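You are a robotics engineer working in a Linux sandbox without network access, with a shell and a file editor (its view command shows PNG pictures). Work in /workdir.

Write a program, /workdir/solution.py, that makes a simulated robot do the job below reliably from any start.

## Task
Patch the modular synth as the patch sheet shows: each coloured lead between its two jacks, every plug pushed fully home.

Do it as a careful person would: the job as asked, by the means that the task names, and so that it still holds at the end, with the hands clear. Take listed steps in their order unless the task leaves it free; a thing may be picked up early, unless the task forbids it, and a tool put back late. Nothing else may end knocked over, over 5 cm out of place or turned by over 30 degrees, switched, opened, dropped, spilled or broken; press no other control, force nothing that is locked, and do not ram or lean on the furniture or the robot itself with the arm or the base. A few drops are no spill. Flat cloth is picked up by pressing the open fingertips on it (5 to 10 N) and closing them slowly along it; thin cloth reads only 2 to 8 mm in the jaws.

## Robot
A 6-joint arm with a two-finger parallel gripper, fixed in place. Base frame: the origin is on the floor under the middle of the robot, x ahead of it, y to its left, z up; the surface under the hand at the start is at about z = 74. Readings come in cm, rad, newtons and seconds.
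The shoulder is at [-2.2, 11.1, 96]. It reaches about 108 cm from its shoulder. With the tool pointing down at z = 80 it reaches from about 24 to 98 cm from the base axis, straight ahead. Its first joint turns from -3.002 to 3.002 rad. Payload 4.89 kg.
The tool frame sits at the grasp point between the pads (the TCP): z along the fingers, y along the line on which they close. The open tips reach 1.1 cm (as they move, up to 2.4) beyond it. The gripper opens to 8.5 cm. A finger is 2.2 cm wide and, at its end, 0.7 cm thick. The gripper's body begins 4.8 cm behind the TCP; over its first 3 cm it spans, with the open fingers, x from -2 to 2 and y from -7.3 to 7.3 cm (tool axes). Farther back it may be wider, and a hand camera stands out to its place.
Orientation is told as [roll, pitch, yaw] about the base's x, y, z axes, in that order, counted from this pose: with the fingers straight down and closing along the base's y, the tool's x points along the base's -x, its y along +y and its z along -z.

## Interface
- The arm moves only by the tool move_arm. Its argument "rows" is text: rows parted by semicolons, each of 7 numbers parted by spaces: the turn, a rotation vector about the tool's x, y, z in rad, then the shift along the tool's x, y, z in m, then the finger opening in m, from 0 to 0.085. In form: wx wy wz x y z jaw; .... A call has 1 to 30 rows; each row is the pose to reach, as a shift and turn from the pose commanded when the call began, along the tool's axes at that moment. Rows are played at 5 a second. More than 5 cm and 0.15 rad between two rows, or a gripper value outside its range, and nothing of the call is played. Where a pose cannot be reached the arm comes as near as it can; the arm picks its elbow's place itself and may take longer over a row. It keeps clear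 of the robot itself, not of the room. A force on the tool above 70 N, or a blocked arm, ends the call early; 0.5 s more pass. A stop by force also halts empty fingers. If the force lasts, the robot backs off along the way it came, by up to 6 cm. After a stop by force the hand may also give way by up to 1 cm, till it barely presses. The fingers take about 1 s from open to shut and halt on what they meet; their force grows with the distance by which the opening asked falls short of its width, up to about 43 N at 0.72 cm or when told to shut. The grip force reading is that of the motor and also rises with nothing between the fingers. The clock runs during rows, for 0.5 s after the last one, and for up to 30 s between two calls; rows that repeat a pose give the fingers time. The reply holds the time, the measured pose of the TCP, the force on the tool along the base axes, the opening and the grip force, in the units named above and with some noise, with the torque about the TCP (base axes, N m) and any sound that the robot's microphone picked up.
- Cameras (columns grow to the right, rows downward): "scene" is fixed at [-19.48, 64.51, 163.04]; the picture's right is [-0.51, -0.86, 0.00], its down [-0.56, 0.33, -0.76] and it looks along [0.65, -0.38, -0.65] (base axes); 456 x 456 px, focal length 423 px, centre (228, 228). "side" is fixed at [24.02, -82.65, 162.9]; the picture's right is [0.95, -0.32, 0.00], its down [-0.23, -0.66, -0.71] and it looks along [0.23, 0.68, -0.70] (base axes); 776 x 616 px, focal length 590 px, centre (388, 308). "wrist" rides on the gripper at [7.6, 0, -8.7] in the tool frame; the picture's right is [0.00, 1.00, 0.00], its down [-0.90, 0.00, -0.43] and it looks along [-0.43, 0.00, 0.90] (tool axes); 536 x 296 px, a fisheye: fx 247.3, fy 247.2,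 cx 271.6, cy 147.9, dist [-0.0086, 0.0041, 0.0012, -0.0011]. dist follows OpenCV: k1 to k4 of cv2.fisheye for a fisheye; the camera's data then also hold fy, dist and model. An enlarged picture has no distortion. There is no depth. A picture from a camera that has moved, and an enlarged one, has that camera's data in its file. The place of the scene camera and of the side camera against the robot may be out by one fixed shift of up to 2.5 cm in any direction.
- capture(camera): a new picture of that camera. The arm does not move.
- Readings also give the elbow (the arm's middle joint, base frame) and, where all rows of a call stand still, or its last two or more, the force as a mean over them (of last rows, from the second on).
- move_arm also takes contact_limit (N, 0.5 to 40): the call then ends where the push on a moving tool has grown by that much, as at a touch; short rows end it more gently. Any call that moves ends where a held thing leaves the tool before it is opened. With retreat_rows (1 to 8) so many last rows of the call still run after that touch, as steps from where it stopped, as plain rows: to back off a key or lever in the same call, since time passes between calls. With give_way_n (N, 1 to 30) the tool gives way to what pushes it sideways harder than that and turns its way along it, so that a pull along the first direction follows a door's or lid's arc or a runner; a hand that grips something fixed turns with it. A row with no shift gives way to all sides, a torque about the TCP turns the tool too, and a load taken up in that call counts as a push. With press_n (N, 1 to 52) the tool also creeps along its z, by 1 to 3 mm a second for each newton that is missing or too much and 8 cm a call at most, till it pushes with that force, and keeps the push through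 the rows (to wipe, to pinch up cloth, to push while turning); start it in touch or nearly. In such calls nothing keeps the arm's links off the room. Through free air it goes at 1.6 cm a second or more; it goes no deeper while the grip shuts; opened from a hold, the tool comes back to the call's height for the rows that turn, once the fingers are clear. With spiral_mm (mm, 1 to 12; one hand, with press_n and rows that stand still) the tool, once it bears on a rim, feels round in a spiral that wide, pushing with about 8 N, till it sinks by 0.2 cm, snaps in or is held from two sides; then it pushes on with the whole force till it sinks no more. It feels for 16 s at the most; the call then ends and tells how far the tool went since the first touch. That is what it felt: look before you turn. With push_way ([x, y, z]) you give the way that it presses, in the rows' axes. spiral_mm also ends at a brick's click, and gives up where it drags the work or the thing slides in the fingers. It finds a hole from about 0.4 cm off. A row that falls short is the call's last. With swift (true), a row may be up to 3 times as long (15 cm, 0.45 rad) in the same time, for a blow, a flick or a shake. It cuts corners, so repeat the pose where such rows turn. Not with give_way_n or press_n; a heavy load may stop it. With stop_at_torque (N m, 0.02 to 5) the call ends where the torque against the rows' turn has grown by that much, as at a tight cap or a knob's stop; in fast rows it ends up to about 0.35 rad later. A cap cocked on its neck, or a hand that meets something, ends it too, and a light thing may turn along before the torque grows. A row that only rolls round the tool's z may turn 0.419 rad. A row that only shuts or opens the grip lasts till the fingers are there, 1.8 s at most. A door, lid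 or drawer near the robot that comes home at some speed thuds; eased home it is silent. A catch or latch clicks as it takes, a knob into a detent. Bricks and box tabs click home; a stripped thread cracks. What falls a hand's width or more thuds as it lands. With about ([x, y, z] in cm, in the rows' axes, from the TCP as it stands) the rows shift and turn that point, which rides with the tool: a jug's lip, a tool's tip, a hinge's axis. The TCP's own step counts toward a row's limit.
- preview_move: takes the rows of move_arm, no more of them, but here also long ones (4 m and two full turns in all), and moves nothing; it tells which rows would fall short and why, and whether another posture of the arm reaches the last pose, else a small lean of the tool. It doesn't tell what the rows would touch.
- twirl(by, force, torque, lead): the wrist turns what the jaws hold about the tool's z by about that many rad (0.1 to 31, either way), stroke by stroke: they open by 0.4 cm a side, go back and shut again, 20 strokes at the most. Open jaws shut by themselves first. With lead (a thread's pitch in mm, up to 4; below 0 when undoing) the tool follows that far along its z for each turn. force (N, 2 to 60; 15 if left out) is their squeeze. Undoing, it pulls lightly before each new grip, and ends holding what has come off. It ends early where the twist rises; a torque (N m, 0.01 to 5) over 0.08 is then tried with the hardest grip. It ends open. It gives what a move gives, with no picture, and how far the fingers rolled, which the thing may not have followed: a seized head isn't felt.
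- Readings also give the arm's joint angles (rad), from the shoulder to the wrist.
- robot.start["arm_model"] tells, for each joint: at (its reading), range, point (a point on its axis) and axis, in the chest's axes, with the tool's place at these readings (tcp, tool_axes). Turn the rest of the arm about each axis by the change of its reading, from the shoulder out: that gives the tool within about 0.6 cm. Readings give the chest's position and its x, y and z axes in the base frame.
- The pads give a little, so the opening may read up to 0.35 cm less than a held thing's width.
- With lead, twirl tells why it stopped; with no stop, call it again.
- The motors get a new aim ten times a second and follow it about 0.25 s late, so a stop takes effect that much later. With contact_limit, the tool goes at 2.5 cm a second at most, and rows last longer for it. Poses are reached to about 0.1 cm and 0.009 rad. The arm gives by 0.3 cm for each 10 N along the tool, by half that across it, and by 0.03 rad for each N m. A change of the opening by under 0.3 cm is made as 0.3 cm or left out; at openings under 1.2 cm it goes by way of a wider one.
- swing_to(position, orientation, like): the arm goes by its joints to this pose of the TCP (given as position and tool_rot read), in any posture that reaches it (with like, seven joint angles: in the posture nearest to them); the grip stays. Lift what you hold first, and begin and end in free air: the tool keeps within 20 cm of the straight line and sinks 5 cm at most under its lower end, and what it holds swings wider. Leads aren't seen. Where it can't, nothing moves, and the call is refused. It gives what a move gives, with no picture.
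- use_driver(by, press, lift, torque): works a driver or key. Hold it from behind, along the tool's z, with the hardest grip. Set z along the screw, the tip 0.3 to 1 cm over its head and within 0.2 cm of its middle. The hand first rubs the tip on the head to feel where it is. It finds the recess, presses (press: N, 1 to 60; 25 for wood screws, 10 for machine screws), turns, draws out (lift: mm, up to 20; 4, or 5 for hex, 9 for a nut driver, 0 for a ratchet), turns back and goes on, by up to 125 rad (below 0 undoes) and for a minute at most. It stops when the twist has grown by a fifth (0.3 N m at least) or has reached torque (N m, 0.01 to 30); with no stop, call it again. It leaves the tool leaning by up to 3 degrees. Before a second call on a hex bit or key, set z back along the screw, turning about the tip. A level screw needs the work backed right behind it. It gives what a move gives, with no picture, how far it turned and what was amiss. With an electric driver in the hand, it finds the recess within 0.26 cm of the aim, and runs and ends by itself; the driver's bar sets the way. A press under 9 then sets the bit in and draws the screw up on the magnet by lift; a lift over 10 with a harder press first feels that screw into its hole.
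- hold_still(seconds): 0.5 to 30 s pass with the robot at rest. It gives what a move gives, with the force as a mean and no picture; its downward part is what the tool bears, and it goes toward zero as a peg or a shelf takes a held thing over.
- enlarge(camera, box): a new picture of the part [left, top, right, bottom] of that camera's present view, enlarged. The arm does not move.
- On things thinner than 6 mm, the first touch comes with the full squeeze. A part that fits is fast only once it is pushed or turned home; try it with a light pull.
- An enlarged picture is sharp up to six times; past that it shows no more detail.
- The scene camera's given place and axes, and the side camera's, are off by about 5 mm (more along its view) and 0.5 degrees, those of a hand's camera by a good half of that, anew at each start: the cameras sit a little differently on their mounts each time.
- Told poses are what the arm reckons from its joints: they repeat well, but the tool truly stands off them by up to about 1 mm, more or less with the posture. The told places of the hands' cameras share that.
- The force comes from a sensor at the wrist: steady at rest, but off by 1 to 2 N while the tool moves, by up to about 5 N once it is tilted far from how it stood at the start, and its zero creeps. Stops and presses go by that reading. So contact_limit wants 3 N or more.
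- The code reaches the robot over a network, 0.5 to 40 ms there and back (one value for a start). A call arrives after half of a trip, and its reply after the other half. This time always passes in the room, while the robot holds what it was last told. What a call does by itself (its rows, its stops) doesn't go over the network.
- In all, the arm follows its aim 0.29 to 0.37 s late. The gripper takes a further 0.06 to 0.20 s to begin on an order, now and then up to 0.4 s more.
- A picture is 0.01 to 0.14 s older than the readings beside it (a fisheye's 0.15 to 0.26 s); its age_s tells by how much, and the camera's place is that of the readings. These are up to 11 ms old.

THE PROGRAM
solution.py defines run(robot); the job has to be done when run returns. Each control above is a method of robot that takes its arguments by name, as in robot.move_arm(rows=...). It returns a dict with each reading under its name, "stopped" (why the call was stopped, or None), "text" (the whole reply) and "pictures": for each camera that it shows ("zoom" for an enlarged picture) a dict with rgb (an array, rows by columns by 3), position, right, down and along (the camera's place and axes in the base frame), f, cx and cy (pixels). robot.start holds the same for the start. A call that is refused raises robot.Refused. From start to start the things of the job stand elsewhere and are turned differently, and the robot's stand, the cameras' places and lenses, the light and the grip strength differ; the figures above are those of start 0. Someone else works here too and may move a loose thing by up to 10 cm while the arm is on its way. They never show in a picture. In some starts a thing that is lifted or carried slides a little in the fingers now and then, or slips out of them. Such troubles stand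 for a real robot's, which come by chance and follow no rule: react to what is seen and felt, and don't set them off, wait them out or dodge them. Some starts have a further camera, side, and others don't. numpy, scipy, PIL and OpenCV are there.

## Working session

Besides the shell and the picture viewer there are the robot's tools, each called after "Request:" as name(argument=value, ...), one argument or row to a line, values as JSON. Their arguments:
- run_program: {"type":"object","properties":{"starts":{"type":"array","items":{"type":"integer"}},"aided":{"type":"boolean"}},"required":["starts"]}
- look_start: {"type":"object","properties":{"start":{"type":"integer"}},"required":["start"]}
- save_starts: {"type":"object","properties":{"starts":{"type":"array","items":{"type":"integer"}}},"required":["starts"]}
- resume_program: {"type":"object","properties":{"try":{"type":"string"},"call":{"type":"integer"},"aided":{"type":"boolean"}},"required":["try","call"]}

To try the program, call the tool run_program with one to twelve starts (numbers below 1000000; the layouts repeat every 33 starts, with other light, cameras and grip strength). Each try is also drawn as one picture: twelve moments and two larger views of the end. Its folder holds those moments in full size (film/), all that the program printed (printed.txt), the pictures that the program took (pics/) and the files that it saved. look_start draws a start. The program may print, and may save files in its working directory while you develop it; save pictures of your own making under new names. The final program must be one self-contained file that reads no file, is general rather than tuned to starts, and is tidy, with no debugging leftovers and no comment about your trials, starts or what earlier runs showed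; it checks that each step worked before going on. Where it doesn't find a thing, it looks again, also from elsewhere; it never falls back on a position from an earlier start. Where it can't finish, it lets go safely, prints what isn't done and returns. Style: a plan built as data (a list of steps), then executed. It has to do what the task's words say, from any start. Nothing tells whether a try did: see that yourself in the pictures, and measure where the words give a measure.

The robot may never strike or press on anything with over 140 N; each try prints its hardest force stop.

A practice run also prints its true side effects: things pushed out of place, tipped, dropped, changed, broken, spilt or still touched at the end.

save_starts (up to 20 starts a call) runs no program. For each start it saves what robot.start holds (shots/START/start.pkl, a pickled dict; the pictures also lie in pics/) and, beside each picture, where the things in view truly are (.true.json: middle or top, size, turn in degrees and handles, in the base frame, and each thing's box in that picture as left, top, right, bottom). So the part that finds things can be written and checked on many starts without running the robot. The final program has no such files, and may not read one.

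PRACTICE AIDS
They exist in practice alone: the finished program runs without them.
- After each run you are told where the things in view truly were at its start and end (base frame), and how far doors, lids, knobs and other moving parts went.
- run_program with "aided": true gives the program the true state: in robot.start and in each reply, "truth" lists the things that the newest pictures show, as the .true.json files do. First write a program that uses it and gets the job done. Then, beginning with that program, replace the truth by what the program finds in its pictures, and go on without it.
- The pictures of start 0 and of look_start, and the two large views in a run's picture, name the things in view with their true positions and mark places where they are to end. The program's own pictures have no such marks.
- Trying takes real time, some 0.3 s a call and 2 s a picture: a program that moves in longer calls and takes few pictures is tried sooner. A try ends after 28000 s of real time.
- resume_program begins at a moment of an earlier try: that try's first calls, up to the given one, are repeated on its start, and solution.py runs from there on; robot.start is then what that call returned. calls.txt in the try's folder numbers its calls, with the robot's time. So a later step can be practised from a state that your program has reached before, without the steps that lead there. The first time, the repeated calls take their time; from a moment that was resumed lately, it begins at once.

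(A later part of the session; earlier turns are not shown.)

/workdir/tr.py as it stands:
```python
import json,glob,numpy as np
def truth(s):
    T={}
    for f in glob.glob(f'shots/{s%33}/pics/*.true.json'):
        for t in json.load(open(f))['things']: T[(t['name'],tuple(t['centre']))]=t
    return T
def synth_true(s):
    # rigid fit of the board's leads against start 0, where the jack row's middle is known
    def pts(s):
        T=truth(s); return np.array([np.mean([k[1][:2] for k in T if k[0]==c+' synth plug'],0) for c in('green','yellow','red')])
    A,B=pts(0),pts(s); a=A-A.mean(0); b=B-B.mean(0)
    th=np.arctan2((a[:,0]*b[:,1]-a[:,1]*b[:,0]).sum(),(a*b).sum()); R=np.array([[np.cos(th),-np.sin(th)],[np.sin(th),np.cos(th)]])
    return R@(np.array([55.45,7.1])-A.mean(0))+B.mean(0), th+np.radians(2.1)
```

View /workdir/mine/end0.jpg

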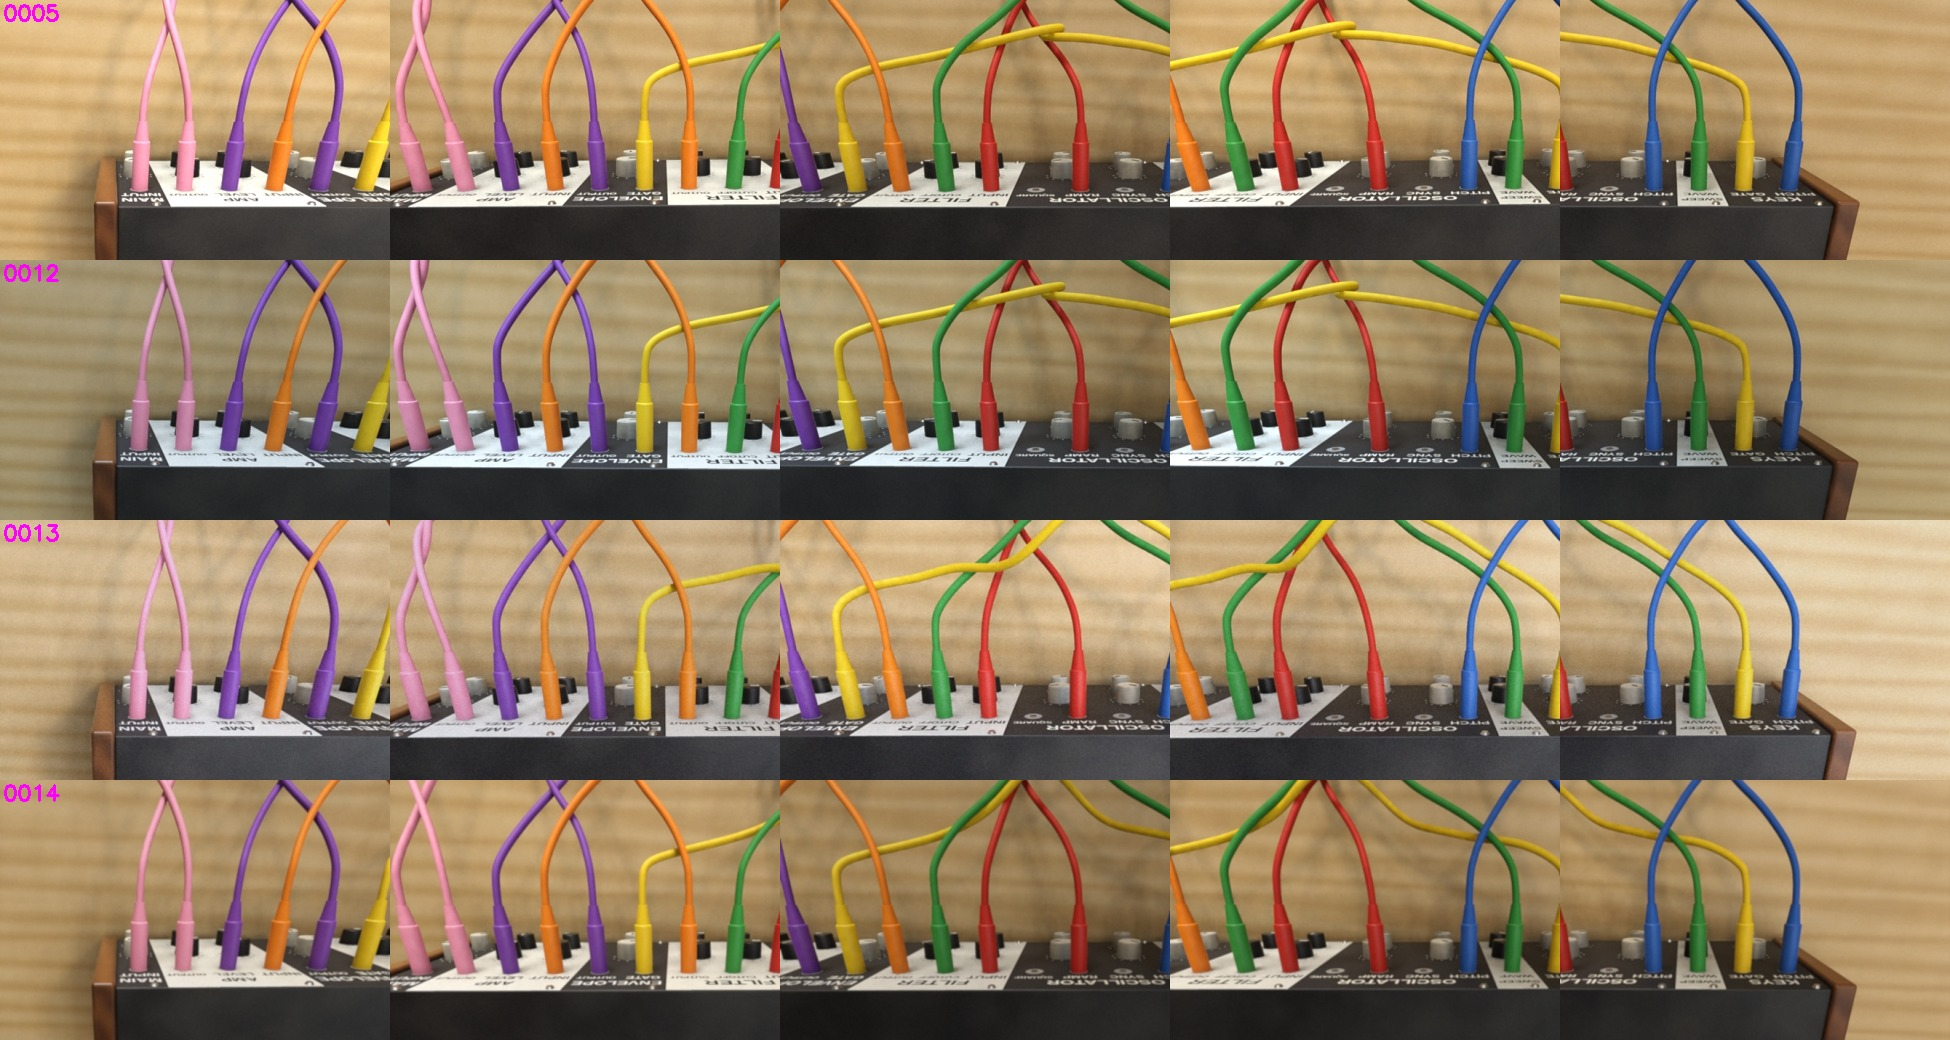

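View /workdir/mine/end1.jpg

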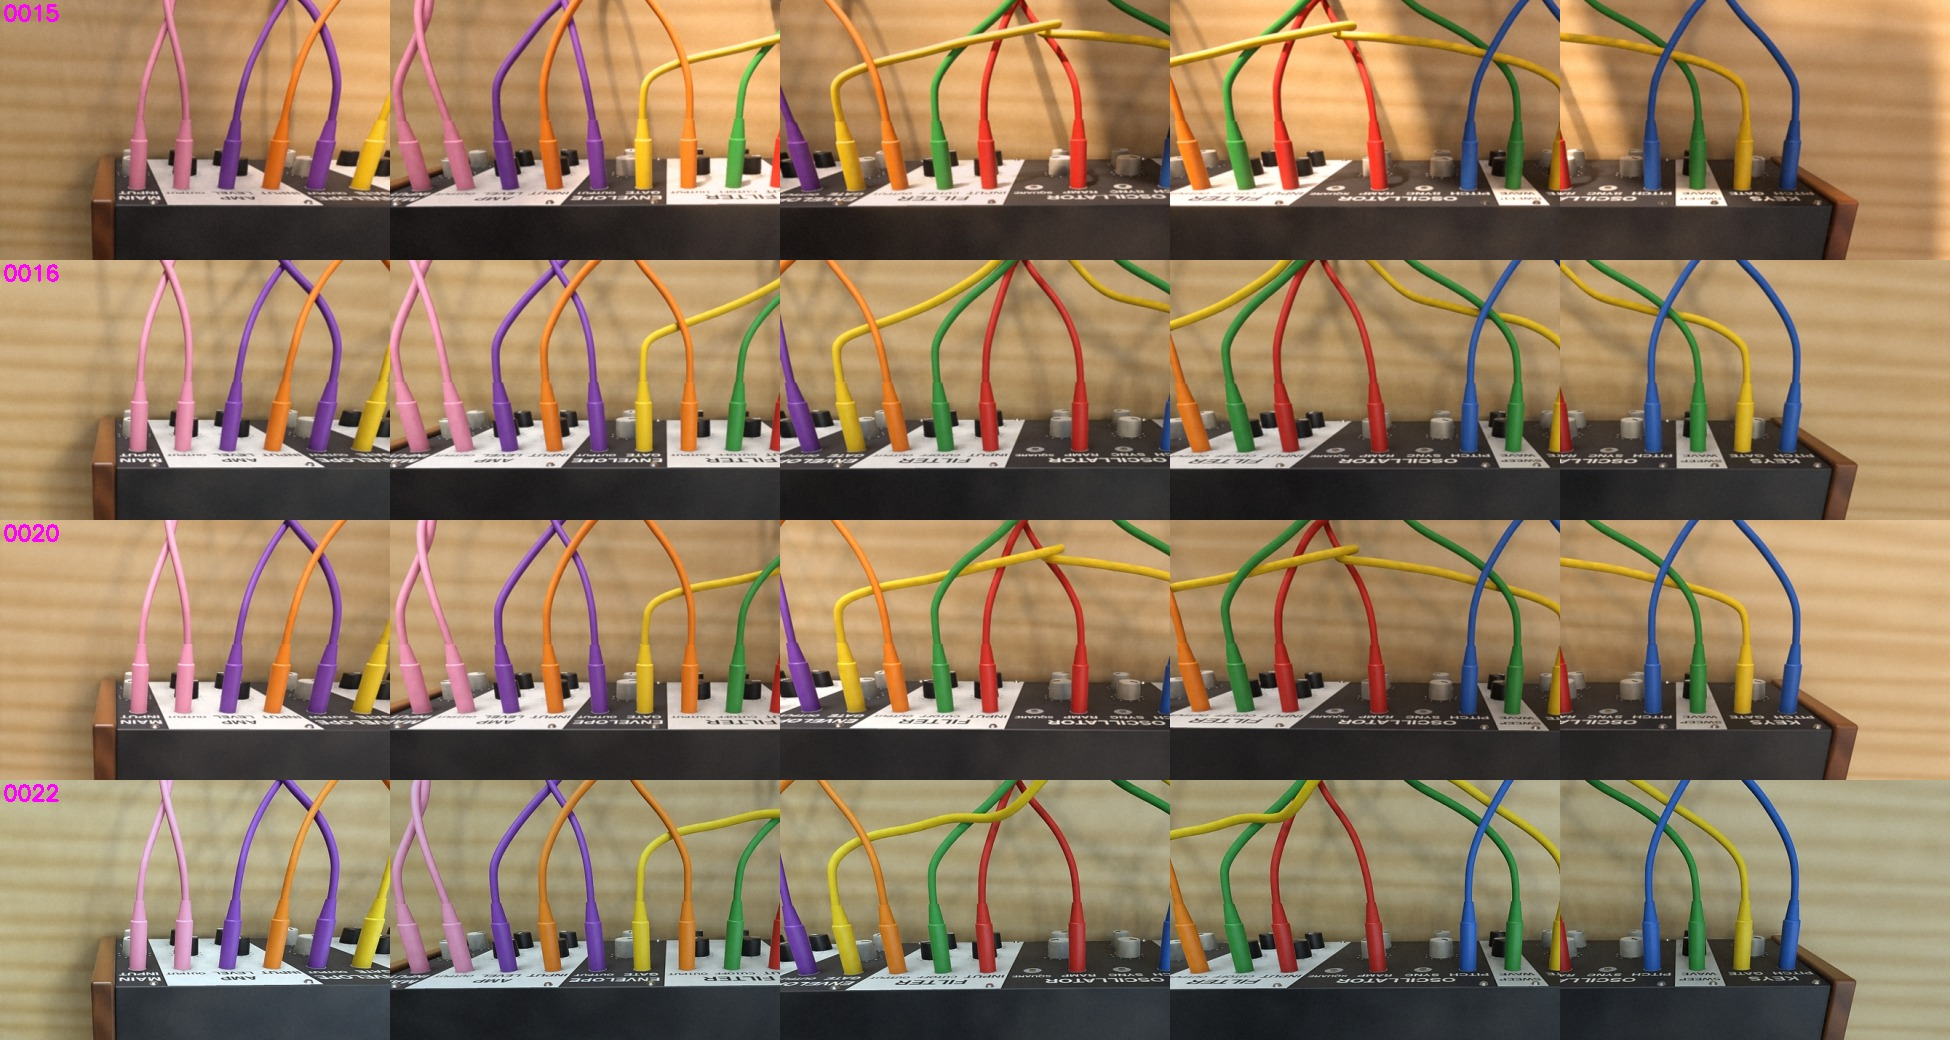

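View /workdir/mine/end2.jpg

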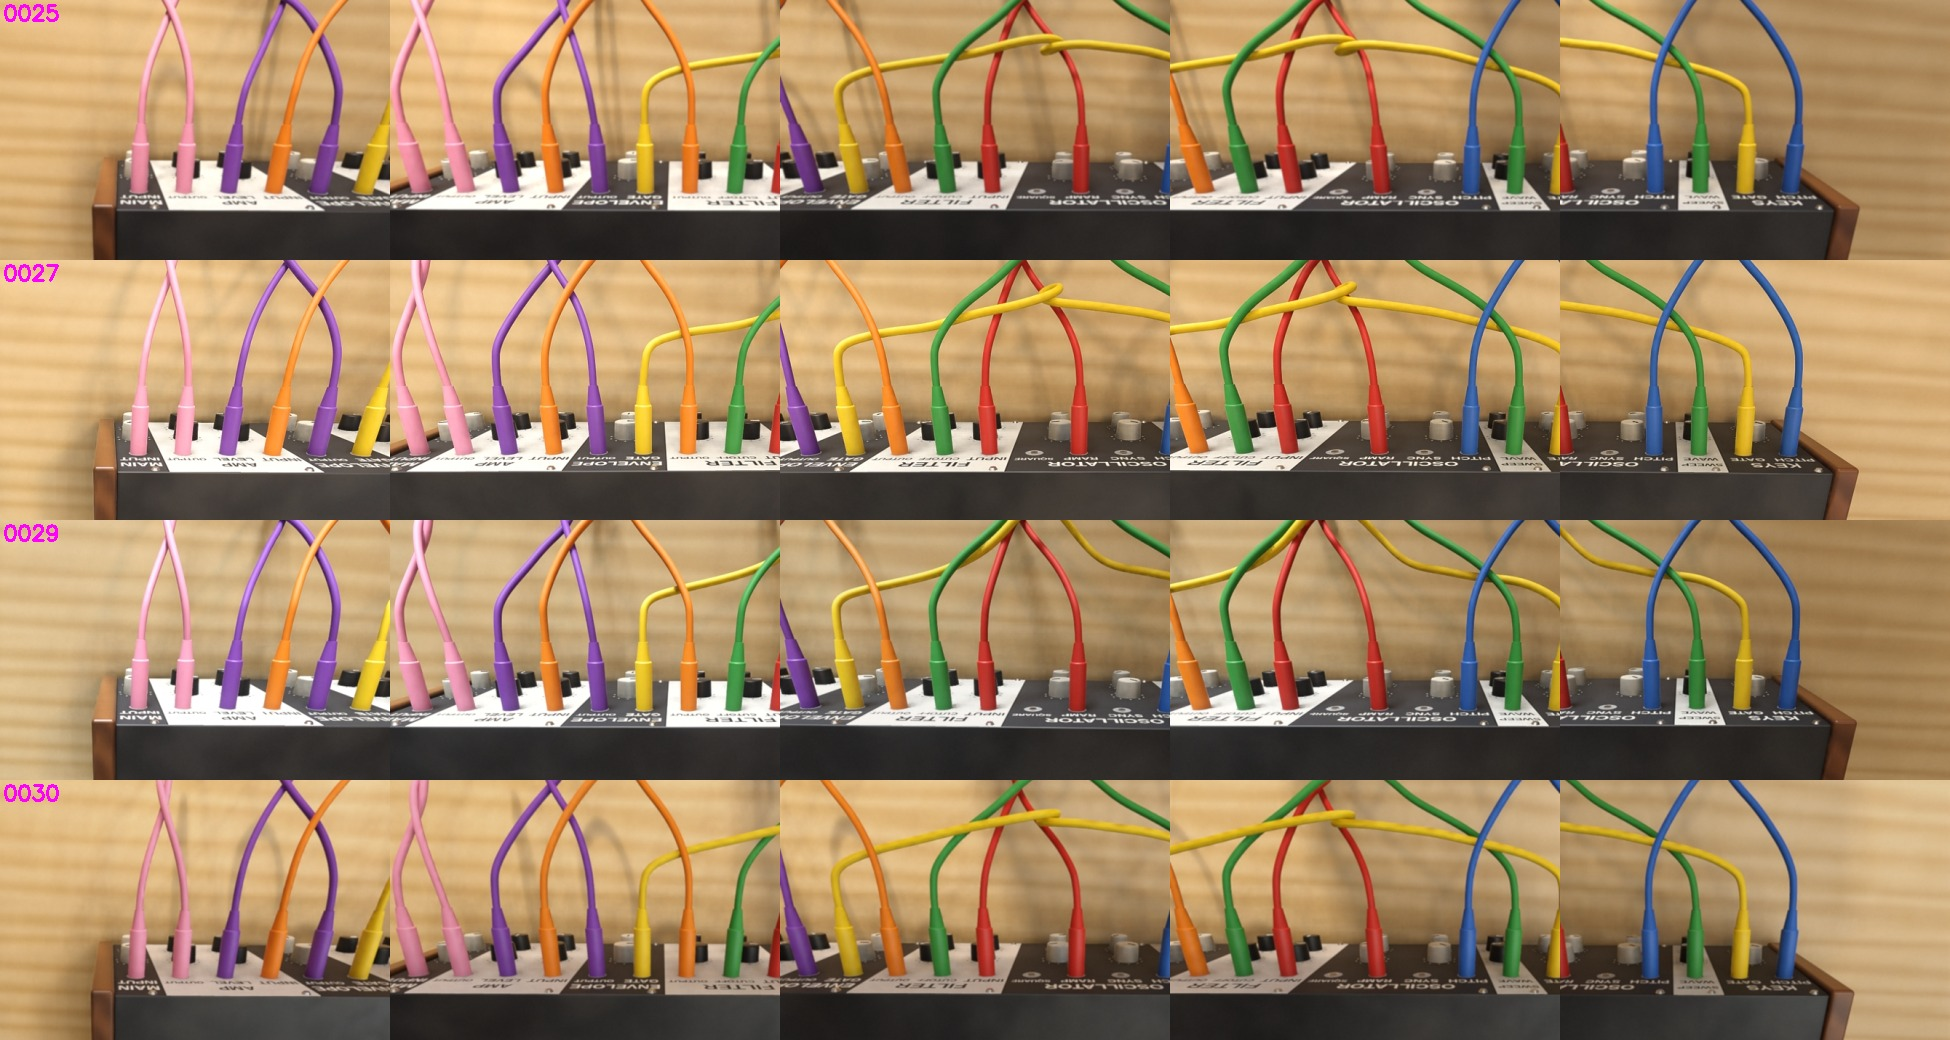

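```bash
cd /workdir && cat endcheck.py && ls runs | tail -20 && grep -n "def inspect" -A45 solution.py && grep -n "def jack_gap" -A70 solution.py && grep -n "HOME_GAP\|inspected" solution.py
```

```text
import sys,glob,cv2,numpy as np
runs=sorted(glob.glob(f'runs/{sys.argv[1]}_start*'))
for part in range(0,len(runs),4):
    rows=[]
    for r in runs[part:part+4]:
        Z=sorted(glob.glob(r+'/pics/*_zoom.png'),key=lambda f:int(f.split('/')[-1].split('_')[0]))[-16:]
        tiles=[]
        for i in (14,10,6,4,0):
            im=cv2.imread(Z[i]); h,w=im.shape[:2]
            im=im[int(.12*h):int(.78*h)]
            tiles.append(cv2.resize(im,(390,260),interpolation=cv2.INTER_AREA))
        row=np.hstack(tiles); cv2.putText(row,r[-4:],(3,20),0,0.7,(255,0,255),2); rows.append(row)
    cv2.imwrite(f'mine/end{part//4}.jpg',np.vstack(rows),[1,92])
047_start995
048_start990008
049_start1015
049_start2018
049_start3061
049_start4084
049_start990025
049_start995
050_start330005
050_start330012
050_start330013
050_start330014
050_start330015
050_start330016
050_start330020
050_start330022
050_start330025
050_start330027
050_start330029
050_start330030
1002:    def inspect(self, jack):
1003-        """Measure how far from home the plugs in and around that jack are; None stands for an empty jack."""
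1004-        if jack in self.inspected:
1005-            return
1006-        for again in (False, True):
1007-            middle = np.clip(jack, 1, JACKS - 2)
1008-            views = self.look_down(self.panel.jack(middle, 1.0), 7, self.panel.yaw, 20,
1009-                                   [4 * self.panel.right, -4 * self.panel.right])
1010-            if self.follow_panel(views):
1011-                break
1012-            if again:
1013-                raise Trouble("the panel's lettering does not show")
1014-            self.find_panel_again()
1015-        for colour, ends in self.patches.items():
1016-            for end in ends:
1017-                if abs(end - middle) <= 1:
1018-                    self.gaps[end] = jack_gap(views, colour, self.panel.jack(end), self.panel.inward)
1019-                    self.inspected.add(end)
1020-
1021-    # Taking hold
1022-
1023-    def possible(self, grasp):
1024-        """Whether the arm reaches the grasp with the gripper clear of the synth and of the plugs in it."""
1025-        axes = tool_axes(grasp.yaw, grasp.lean)
1026-        corners = grasp.position + GRIPPER @ axes.T
1027-        right, out, _ = self.panel.local(corners).T
1028-        front = np.where(corners[:, 2] < self.panel.middle[2] + 2, 4.5, 0.7)
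1029-        hits = (np.abs(right) < 23) & (out > -TOP_DEPTH - 1.5) & (out < front) & (corners[:, 2] < SYNTH_TOP_Z - 0.1)
1030-        hits |= (GRIPPER[:, 2] < 0) & (corners[:, 2] < BOARD_Z + 1.2)
1031-        return (not hits.any() and abs(wrist_turn(grasp.position, grasp.yaw)) < WRIST_RANGE
1032-                and stretch(grasp.position + 0.5 * UP, axes) < LONGEST_STRETCH)
1033-
1034-    def slants(self, plug):
1035-        """The slants of the fingers at which the plug can be taken, best first."""
1036-        return [slant for slant in SLANTS if self.possible(plug_grasp(plug, slant))]
1037-
1038-    def crowding(self, grasp, leads, radius):
1039-        """How many points of leads lie where the fingers come down."""
1040-        x, y, z = ((leads - grasp.position) @ tool_axes(grasp.yaw, grasp.lean)).T
1041-        beside = (np.abs(y) > radius + 0.3) & (np.abs(y) < APPROACH_JAW / 2 + 0.8)
1042-        return np.sum(beside & (np.abs(x) < FINGER_HALF_WIDTH) & (z < FINGERTIP) & (z > -4))
1043-
1044-    def choose_plug(self, plugs, views, crowded_too):
1045-        """The plug that is easiest to take, the fingers' slant to it and whether leads lie close by; or None."""
1046-        options = []
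1047-        for plug in plugs:
554:def jack_gap(views, colour, jack, inward):
555-    """How far the plug of that colour in the jack stands out from the panel; None if there is none."""
556-    fits = []
557-    for out in (0.06, 0.35, 0.65, 1.0):
558-        plug, matches = fit_plug(views, colour, Plug(jack - out * inward, inward), (0.2, 0.13, 0.1))
559-        gap = (jack - plug.face) @ inward
560-        if np.linalg.norm(plug.face + gap * inward - jack) < 0.5 and matches.mean() > 0.8:
561-            fits.append((matches.mean() - 0.15 * (gap < -0.08), gap, plug))
562-    _, gap, plug = max(fits, key=lambda fit: fit[0], default=(0, None, None))
563-    return gap if fits and has_colour(views, plug, colour) else None
564-
565-
566-def plug_ends(view, colour, plug):
567-    """Where along its supposed axis a view from behind shows the barrel's face and the sleeve's end, or None."""
568-    step, ahead = 0.02, 1.4
569-    side = unit(np.cross(plug.axis, plug.middle - view.position))
570-    top = np.cross(plug.axis, side)
571-    evidence = colour_map(view, colour)
572-    along = ahead - np.arange(0, 6.6, step)
573-    body, _ = view.sample(grid(plug.at(ahead) - 0.6 * side, side, -plug.axis, 1.2, 6.6, step), evidence)
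574-    crest, _ = view.sample(grid(plug.at(ahead) + BARREL_RADIUS * top - 0.1 * side, side, -plug.axis, 0.2, 6.6, step),
575-                           evidence)
576-    window = np.concatenate([np.ones(8), [0], -np.ones(8)]) / 8
577-    begins = np.convolve(crest.mean(1), window, "same") * (along > -1.2)
578-    widths = (body > 0.62).sum(1) * step
579-    narrows = -np.convolve(widths, window, "same") * (np.abs(widths - CABLE_RADIUS - SLEEVE_RADII[1]) < 0.1)
580-    face = along[begins.argmax()]
581-    narrows *= np.abs(along - face + BARREL_LENGTH + SLEEVE_LENGTH) < 0.7
582-    narrows[-10:] = 0
583-    if begins.max() < 0.25:
584-        return None
585-    return plug.at(face) + BARREL_RADIUS * top, plug.at(along[narrows.argmax()]) if narrows.max() > 0.06 else None
586-
587-
588-def lead_points(views, colour, centre, half):
589-    """Points in space where all the views show the lead of that colour (or any lead)."""
590-    maps = [colour_map(view, colour) for view in views]
591-    found = []
592-    for z in np.arange(TABLE_Z + 0.1, SYNTH_TOP_Z + 2, 0.2):
593-        points = grid([centre[0] - half, centre[1] - half, z], [1, 0, 0], [0, 1, 0], 2 * half, 2 * half, 0.15)
594-        levels = [np.multiply(*view.sample(points, evidence)) for view, evidence in zip(views, maps)]
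595-        found.append(points[np.min(levels, 0) > 0.5])
596-    return np.vstack(found)
597-
598-
599-def cable_pieces(points):
600-    """(middle, heading) of the straight and level pieces of a cable, from points on it."""
601-    tree, pieces = cKDTree(points), []
602-    for seed in points[np.unique(np.round(points / 0.7), axis=0, return_index=True)[1]]:
603-        near = points[tree.query_ball_point(seed, 1.5)]
604-        if len(near) >= 20:
605-            spread, directions = np.linalg.eigh(np.cov(near.T))
606-            way = directions[:, 2]
607-            aside = np.std(near @ unit(np.cross(UP, way) + 1e-9))
608-            if spread[2] > 0.45 and aside < 0.17 and np.std(near[:, 2]) < 0.55 and abs(way[2]) < 0.45:
609-                pieces.append((near.mean(0), bearing(way)))
610-    return pieces
611-
612-
613-def read_patches(view, right):
614-    """{colour: its two jacks} from the sheet's row of coloured dots, or None; `right` is the sheet's right."""
615-    rgb = cv2.GaussianBlur(view.rgb.astype(np.float32), (0, 0), 1.0) + 1
616-    xx, yy, xy = (ndimage.gaussian_filter(np.ptp(rgb, axis=-1), 3.0, order) for order in ((0, 2), (2, 0), (1, 1)))
617-    roundness = -(xx + yy) / 2 - np.hypot((xx - yy) / 2, xy)
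618-    dots = np.argwhere((roundness > 0.3) & (roundness == ndimage.maximum_filter(roundness, 11)))
619-    dots = dots[np.argsort(-roundness[tuple(dots.T)])[:120]]
620-    wanted = np.repeat(unit(list(COLOURS.values())), 2, axis=0)
621-    for row, jacks in jack_rows(dots[:, ::-1] * np.sign(view.axes[:, 0] @ right), 3.0):
622-        if len(row) >= len(wanted):
623-            tints = unit(rgb[tuple(dots[row].T)])
624-            pairs = np.sort(linear_sum_assignment(cdist(wanted, tints, "sqeuclidean"))[1].reshape(-1, 2))
784:HOME_GAP = 0.045
837:        self.inspected, self.postponed = set(), set()
1004:        if jack in self.inspected:
1019:                    self.inspected.add(end)
1062:        self.inspected.clear()
1381:        return gap is not None and gap <= HOME_GAP * (2 if self.presses[jack] > 2 else 1)
1463:            patcher.inspected.clear()
1466:            if all(step.arguments[1] in patcher.inspected for step in plan):
```

```bash
cd /workdir && cat dev.py && tail -60 runs/050_start330025/calls.txt | cut -c1-200 && cat runs/050_start330025/printed.txt | tail -5 && ls runs/050_start330025/pics | tail -60
```

```text
import pickle,glob,json,sys
for _f in sorted(glob.glob('src/*.py')): exec(compile(open(_f).read(),_f,'exec'))
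from tr import *
def load(f):
    d=json.load(open(f.replace('.png','.json'))); d['rgb']=cv2.imread(f)[:,:,::-1].copy()
    for k in ('position','right','down','along'): d[k]=np.array(d[k])
    return d
def mont(ims,n,S=None,name='mine/a.jpg',labels=None):
    S=S or min(536,1600//n); out=[]
    for i,im in enumerate(ims):
        if im.ndim==2: im=cv2.cvtColor((np.clip(im,0,1)*255).astype(np.uint8) if im.dtype!=np.uint8 else im,cv2.COLOR_GRAY2RGB)
        s=S/max(im.shape[:2]); im=cv2.resize(im[:,:,::-1],None,fx=s,fy=s,interpolation=cv2.INTER_AREA)
        o=np.zeros((S,S,3),np.uint8); o[:im.shape[0],:im.shape[1]]=im[:S,:S]
        if labels: cv2.putText(o,str(labels[i]),(3,14),0,0.5,(255,0,255),2)
        out.append(o)
    while len(out)%n: out.append(out[0]*0)
    cv2.imwrite(name,np.vstack([np.hstack(out[i:i+n]) for i in range(0,len(out),n)]),[1,90])
def kept(pat):
    K=pickle.load(open(sorted(glob.glob(f'runs/{pat}*/kept.pkl'))[0],'rb'))
    for k in K:
        for p in k['pics']:
            if p['rgb'].ndim<3: p['rgb']=cv2.imdecode(p['rgb'],1)
        k['V']=[View(p,k['mount']) for p in k['pics']]; k['P']=k['panel'] and Panel(*k['panel'])
    return K
746 1646.4 s enlarge
747 1648.7 s move_arm
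748 1650.0 s move_arm
749 1652.0 s move_arm
750 1653.7 s move_arm
751 1656.3 s move_arm
752 1658.0 s move_arm
753 1659.2 s move_arm
754 1663.6 s move_arm
755 1668.1 s move_arm
756 1672.5 s move_arm
757 1677.0 s move_arm
758 1681.4 s move_arm
759 1685.9 s move_arm
760 1687.1 s move_arm
761 1689.2 s move_arm
762 1690.8 s move_arm
763 1692.3 s move_arm
764 1694.1 s move_arm
765 1694.1 s enlarge
766 1696.2 s move_arm
767 1696.2 s enlarge
768 1699.0 s move_arm
769 1699.0 s enlarge
770 1701.1 s move_arm
771 1701.1 s enlarge
772 1705.0 s move_arm
773 1705.0 s enlarge
774 1707.1 s move_arm
775 1707.1 s enlarge
776 1710.2 s move_arm
777 1710.2 s enlarge
778 1712.1 s move_arm
779 1712.1 s enlarge
780 1714.5 s move_arm
781 1714.5 s enlarge
782 1716.6 s move_arm
783 1716.6 s enlarge
784 1718.8 s move_arm
785 1718.8 s enlarge
786 1720.8 s move_arm
787 1720.8 s enlarge
788 1723.4 s move_arm
789 1723.4 s enlarge
790 1725.5 s move_arm
791 1725.5 s enlarge
792 1728.6 s move_arm
793 1728.6 s enlarge
794 1730.4 s move_arm
795 1730.4 s enlarge
796 1733.4 s move_arm
797 1733.4 s enlarge
798 1735.5 s move_arm
799 1735.5 s enlarge
800 1738.3 s move_arm
801 1738.3 s enlarge
802 1740.4 s move_arm
803 1740.4 s enlarge
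804 1743.8 s move_arm
805 1745.0 s move_arm
Not done: green plug home in jack 9 from the left
770_zoom.json
770_zoom.png
772_zoom.json
772_zoom.png
774_zoom.json
774_zoom.png
776_zoom.json
776_zoom.png
778_zoom.json
778_zoom.png
780_zoom.json
780_zoom.png
782_zoom.json
782_zoom.png
784_zoom.json
784_zoom.png
801_zoom.json
801_zoom.png
803_zoom.json
803_zoom.png
823_zoom.json
823_zoom.png
825_zoom.json
825_zoom.png
827_zoom.json
827_zoom.png
829_zoom.json
829_zoom.png
831_zoom.json
831_zoom.png
833_zoom.json
833_zoom.png
835_zoom.json
835_zoom.png
837_zoom.json
837_zoom.png
839_zoom.json
839_zoom.png
841_zoom.json
841_zoom.png
843_zoom.json
843_zoom.png
845_zoom.json
845_zoom.png
847_zoom.json
847_zoom.png
849_zoom.json
849_zoom.png
851_zoom.json
851_zoom.png
853_zoom.json
853_zoom.png
855_zoom.json
855_zoom.png
857_zoom.json
857_zoom.png
859_zoom.json
859_zoom.png
861_zoom.json
861_zoom.png
```

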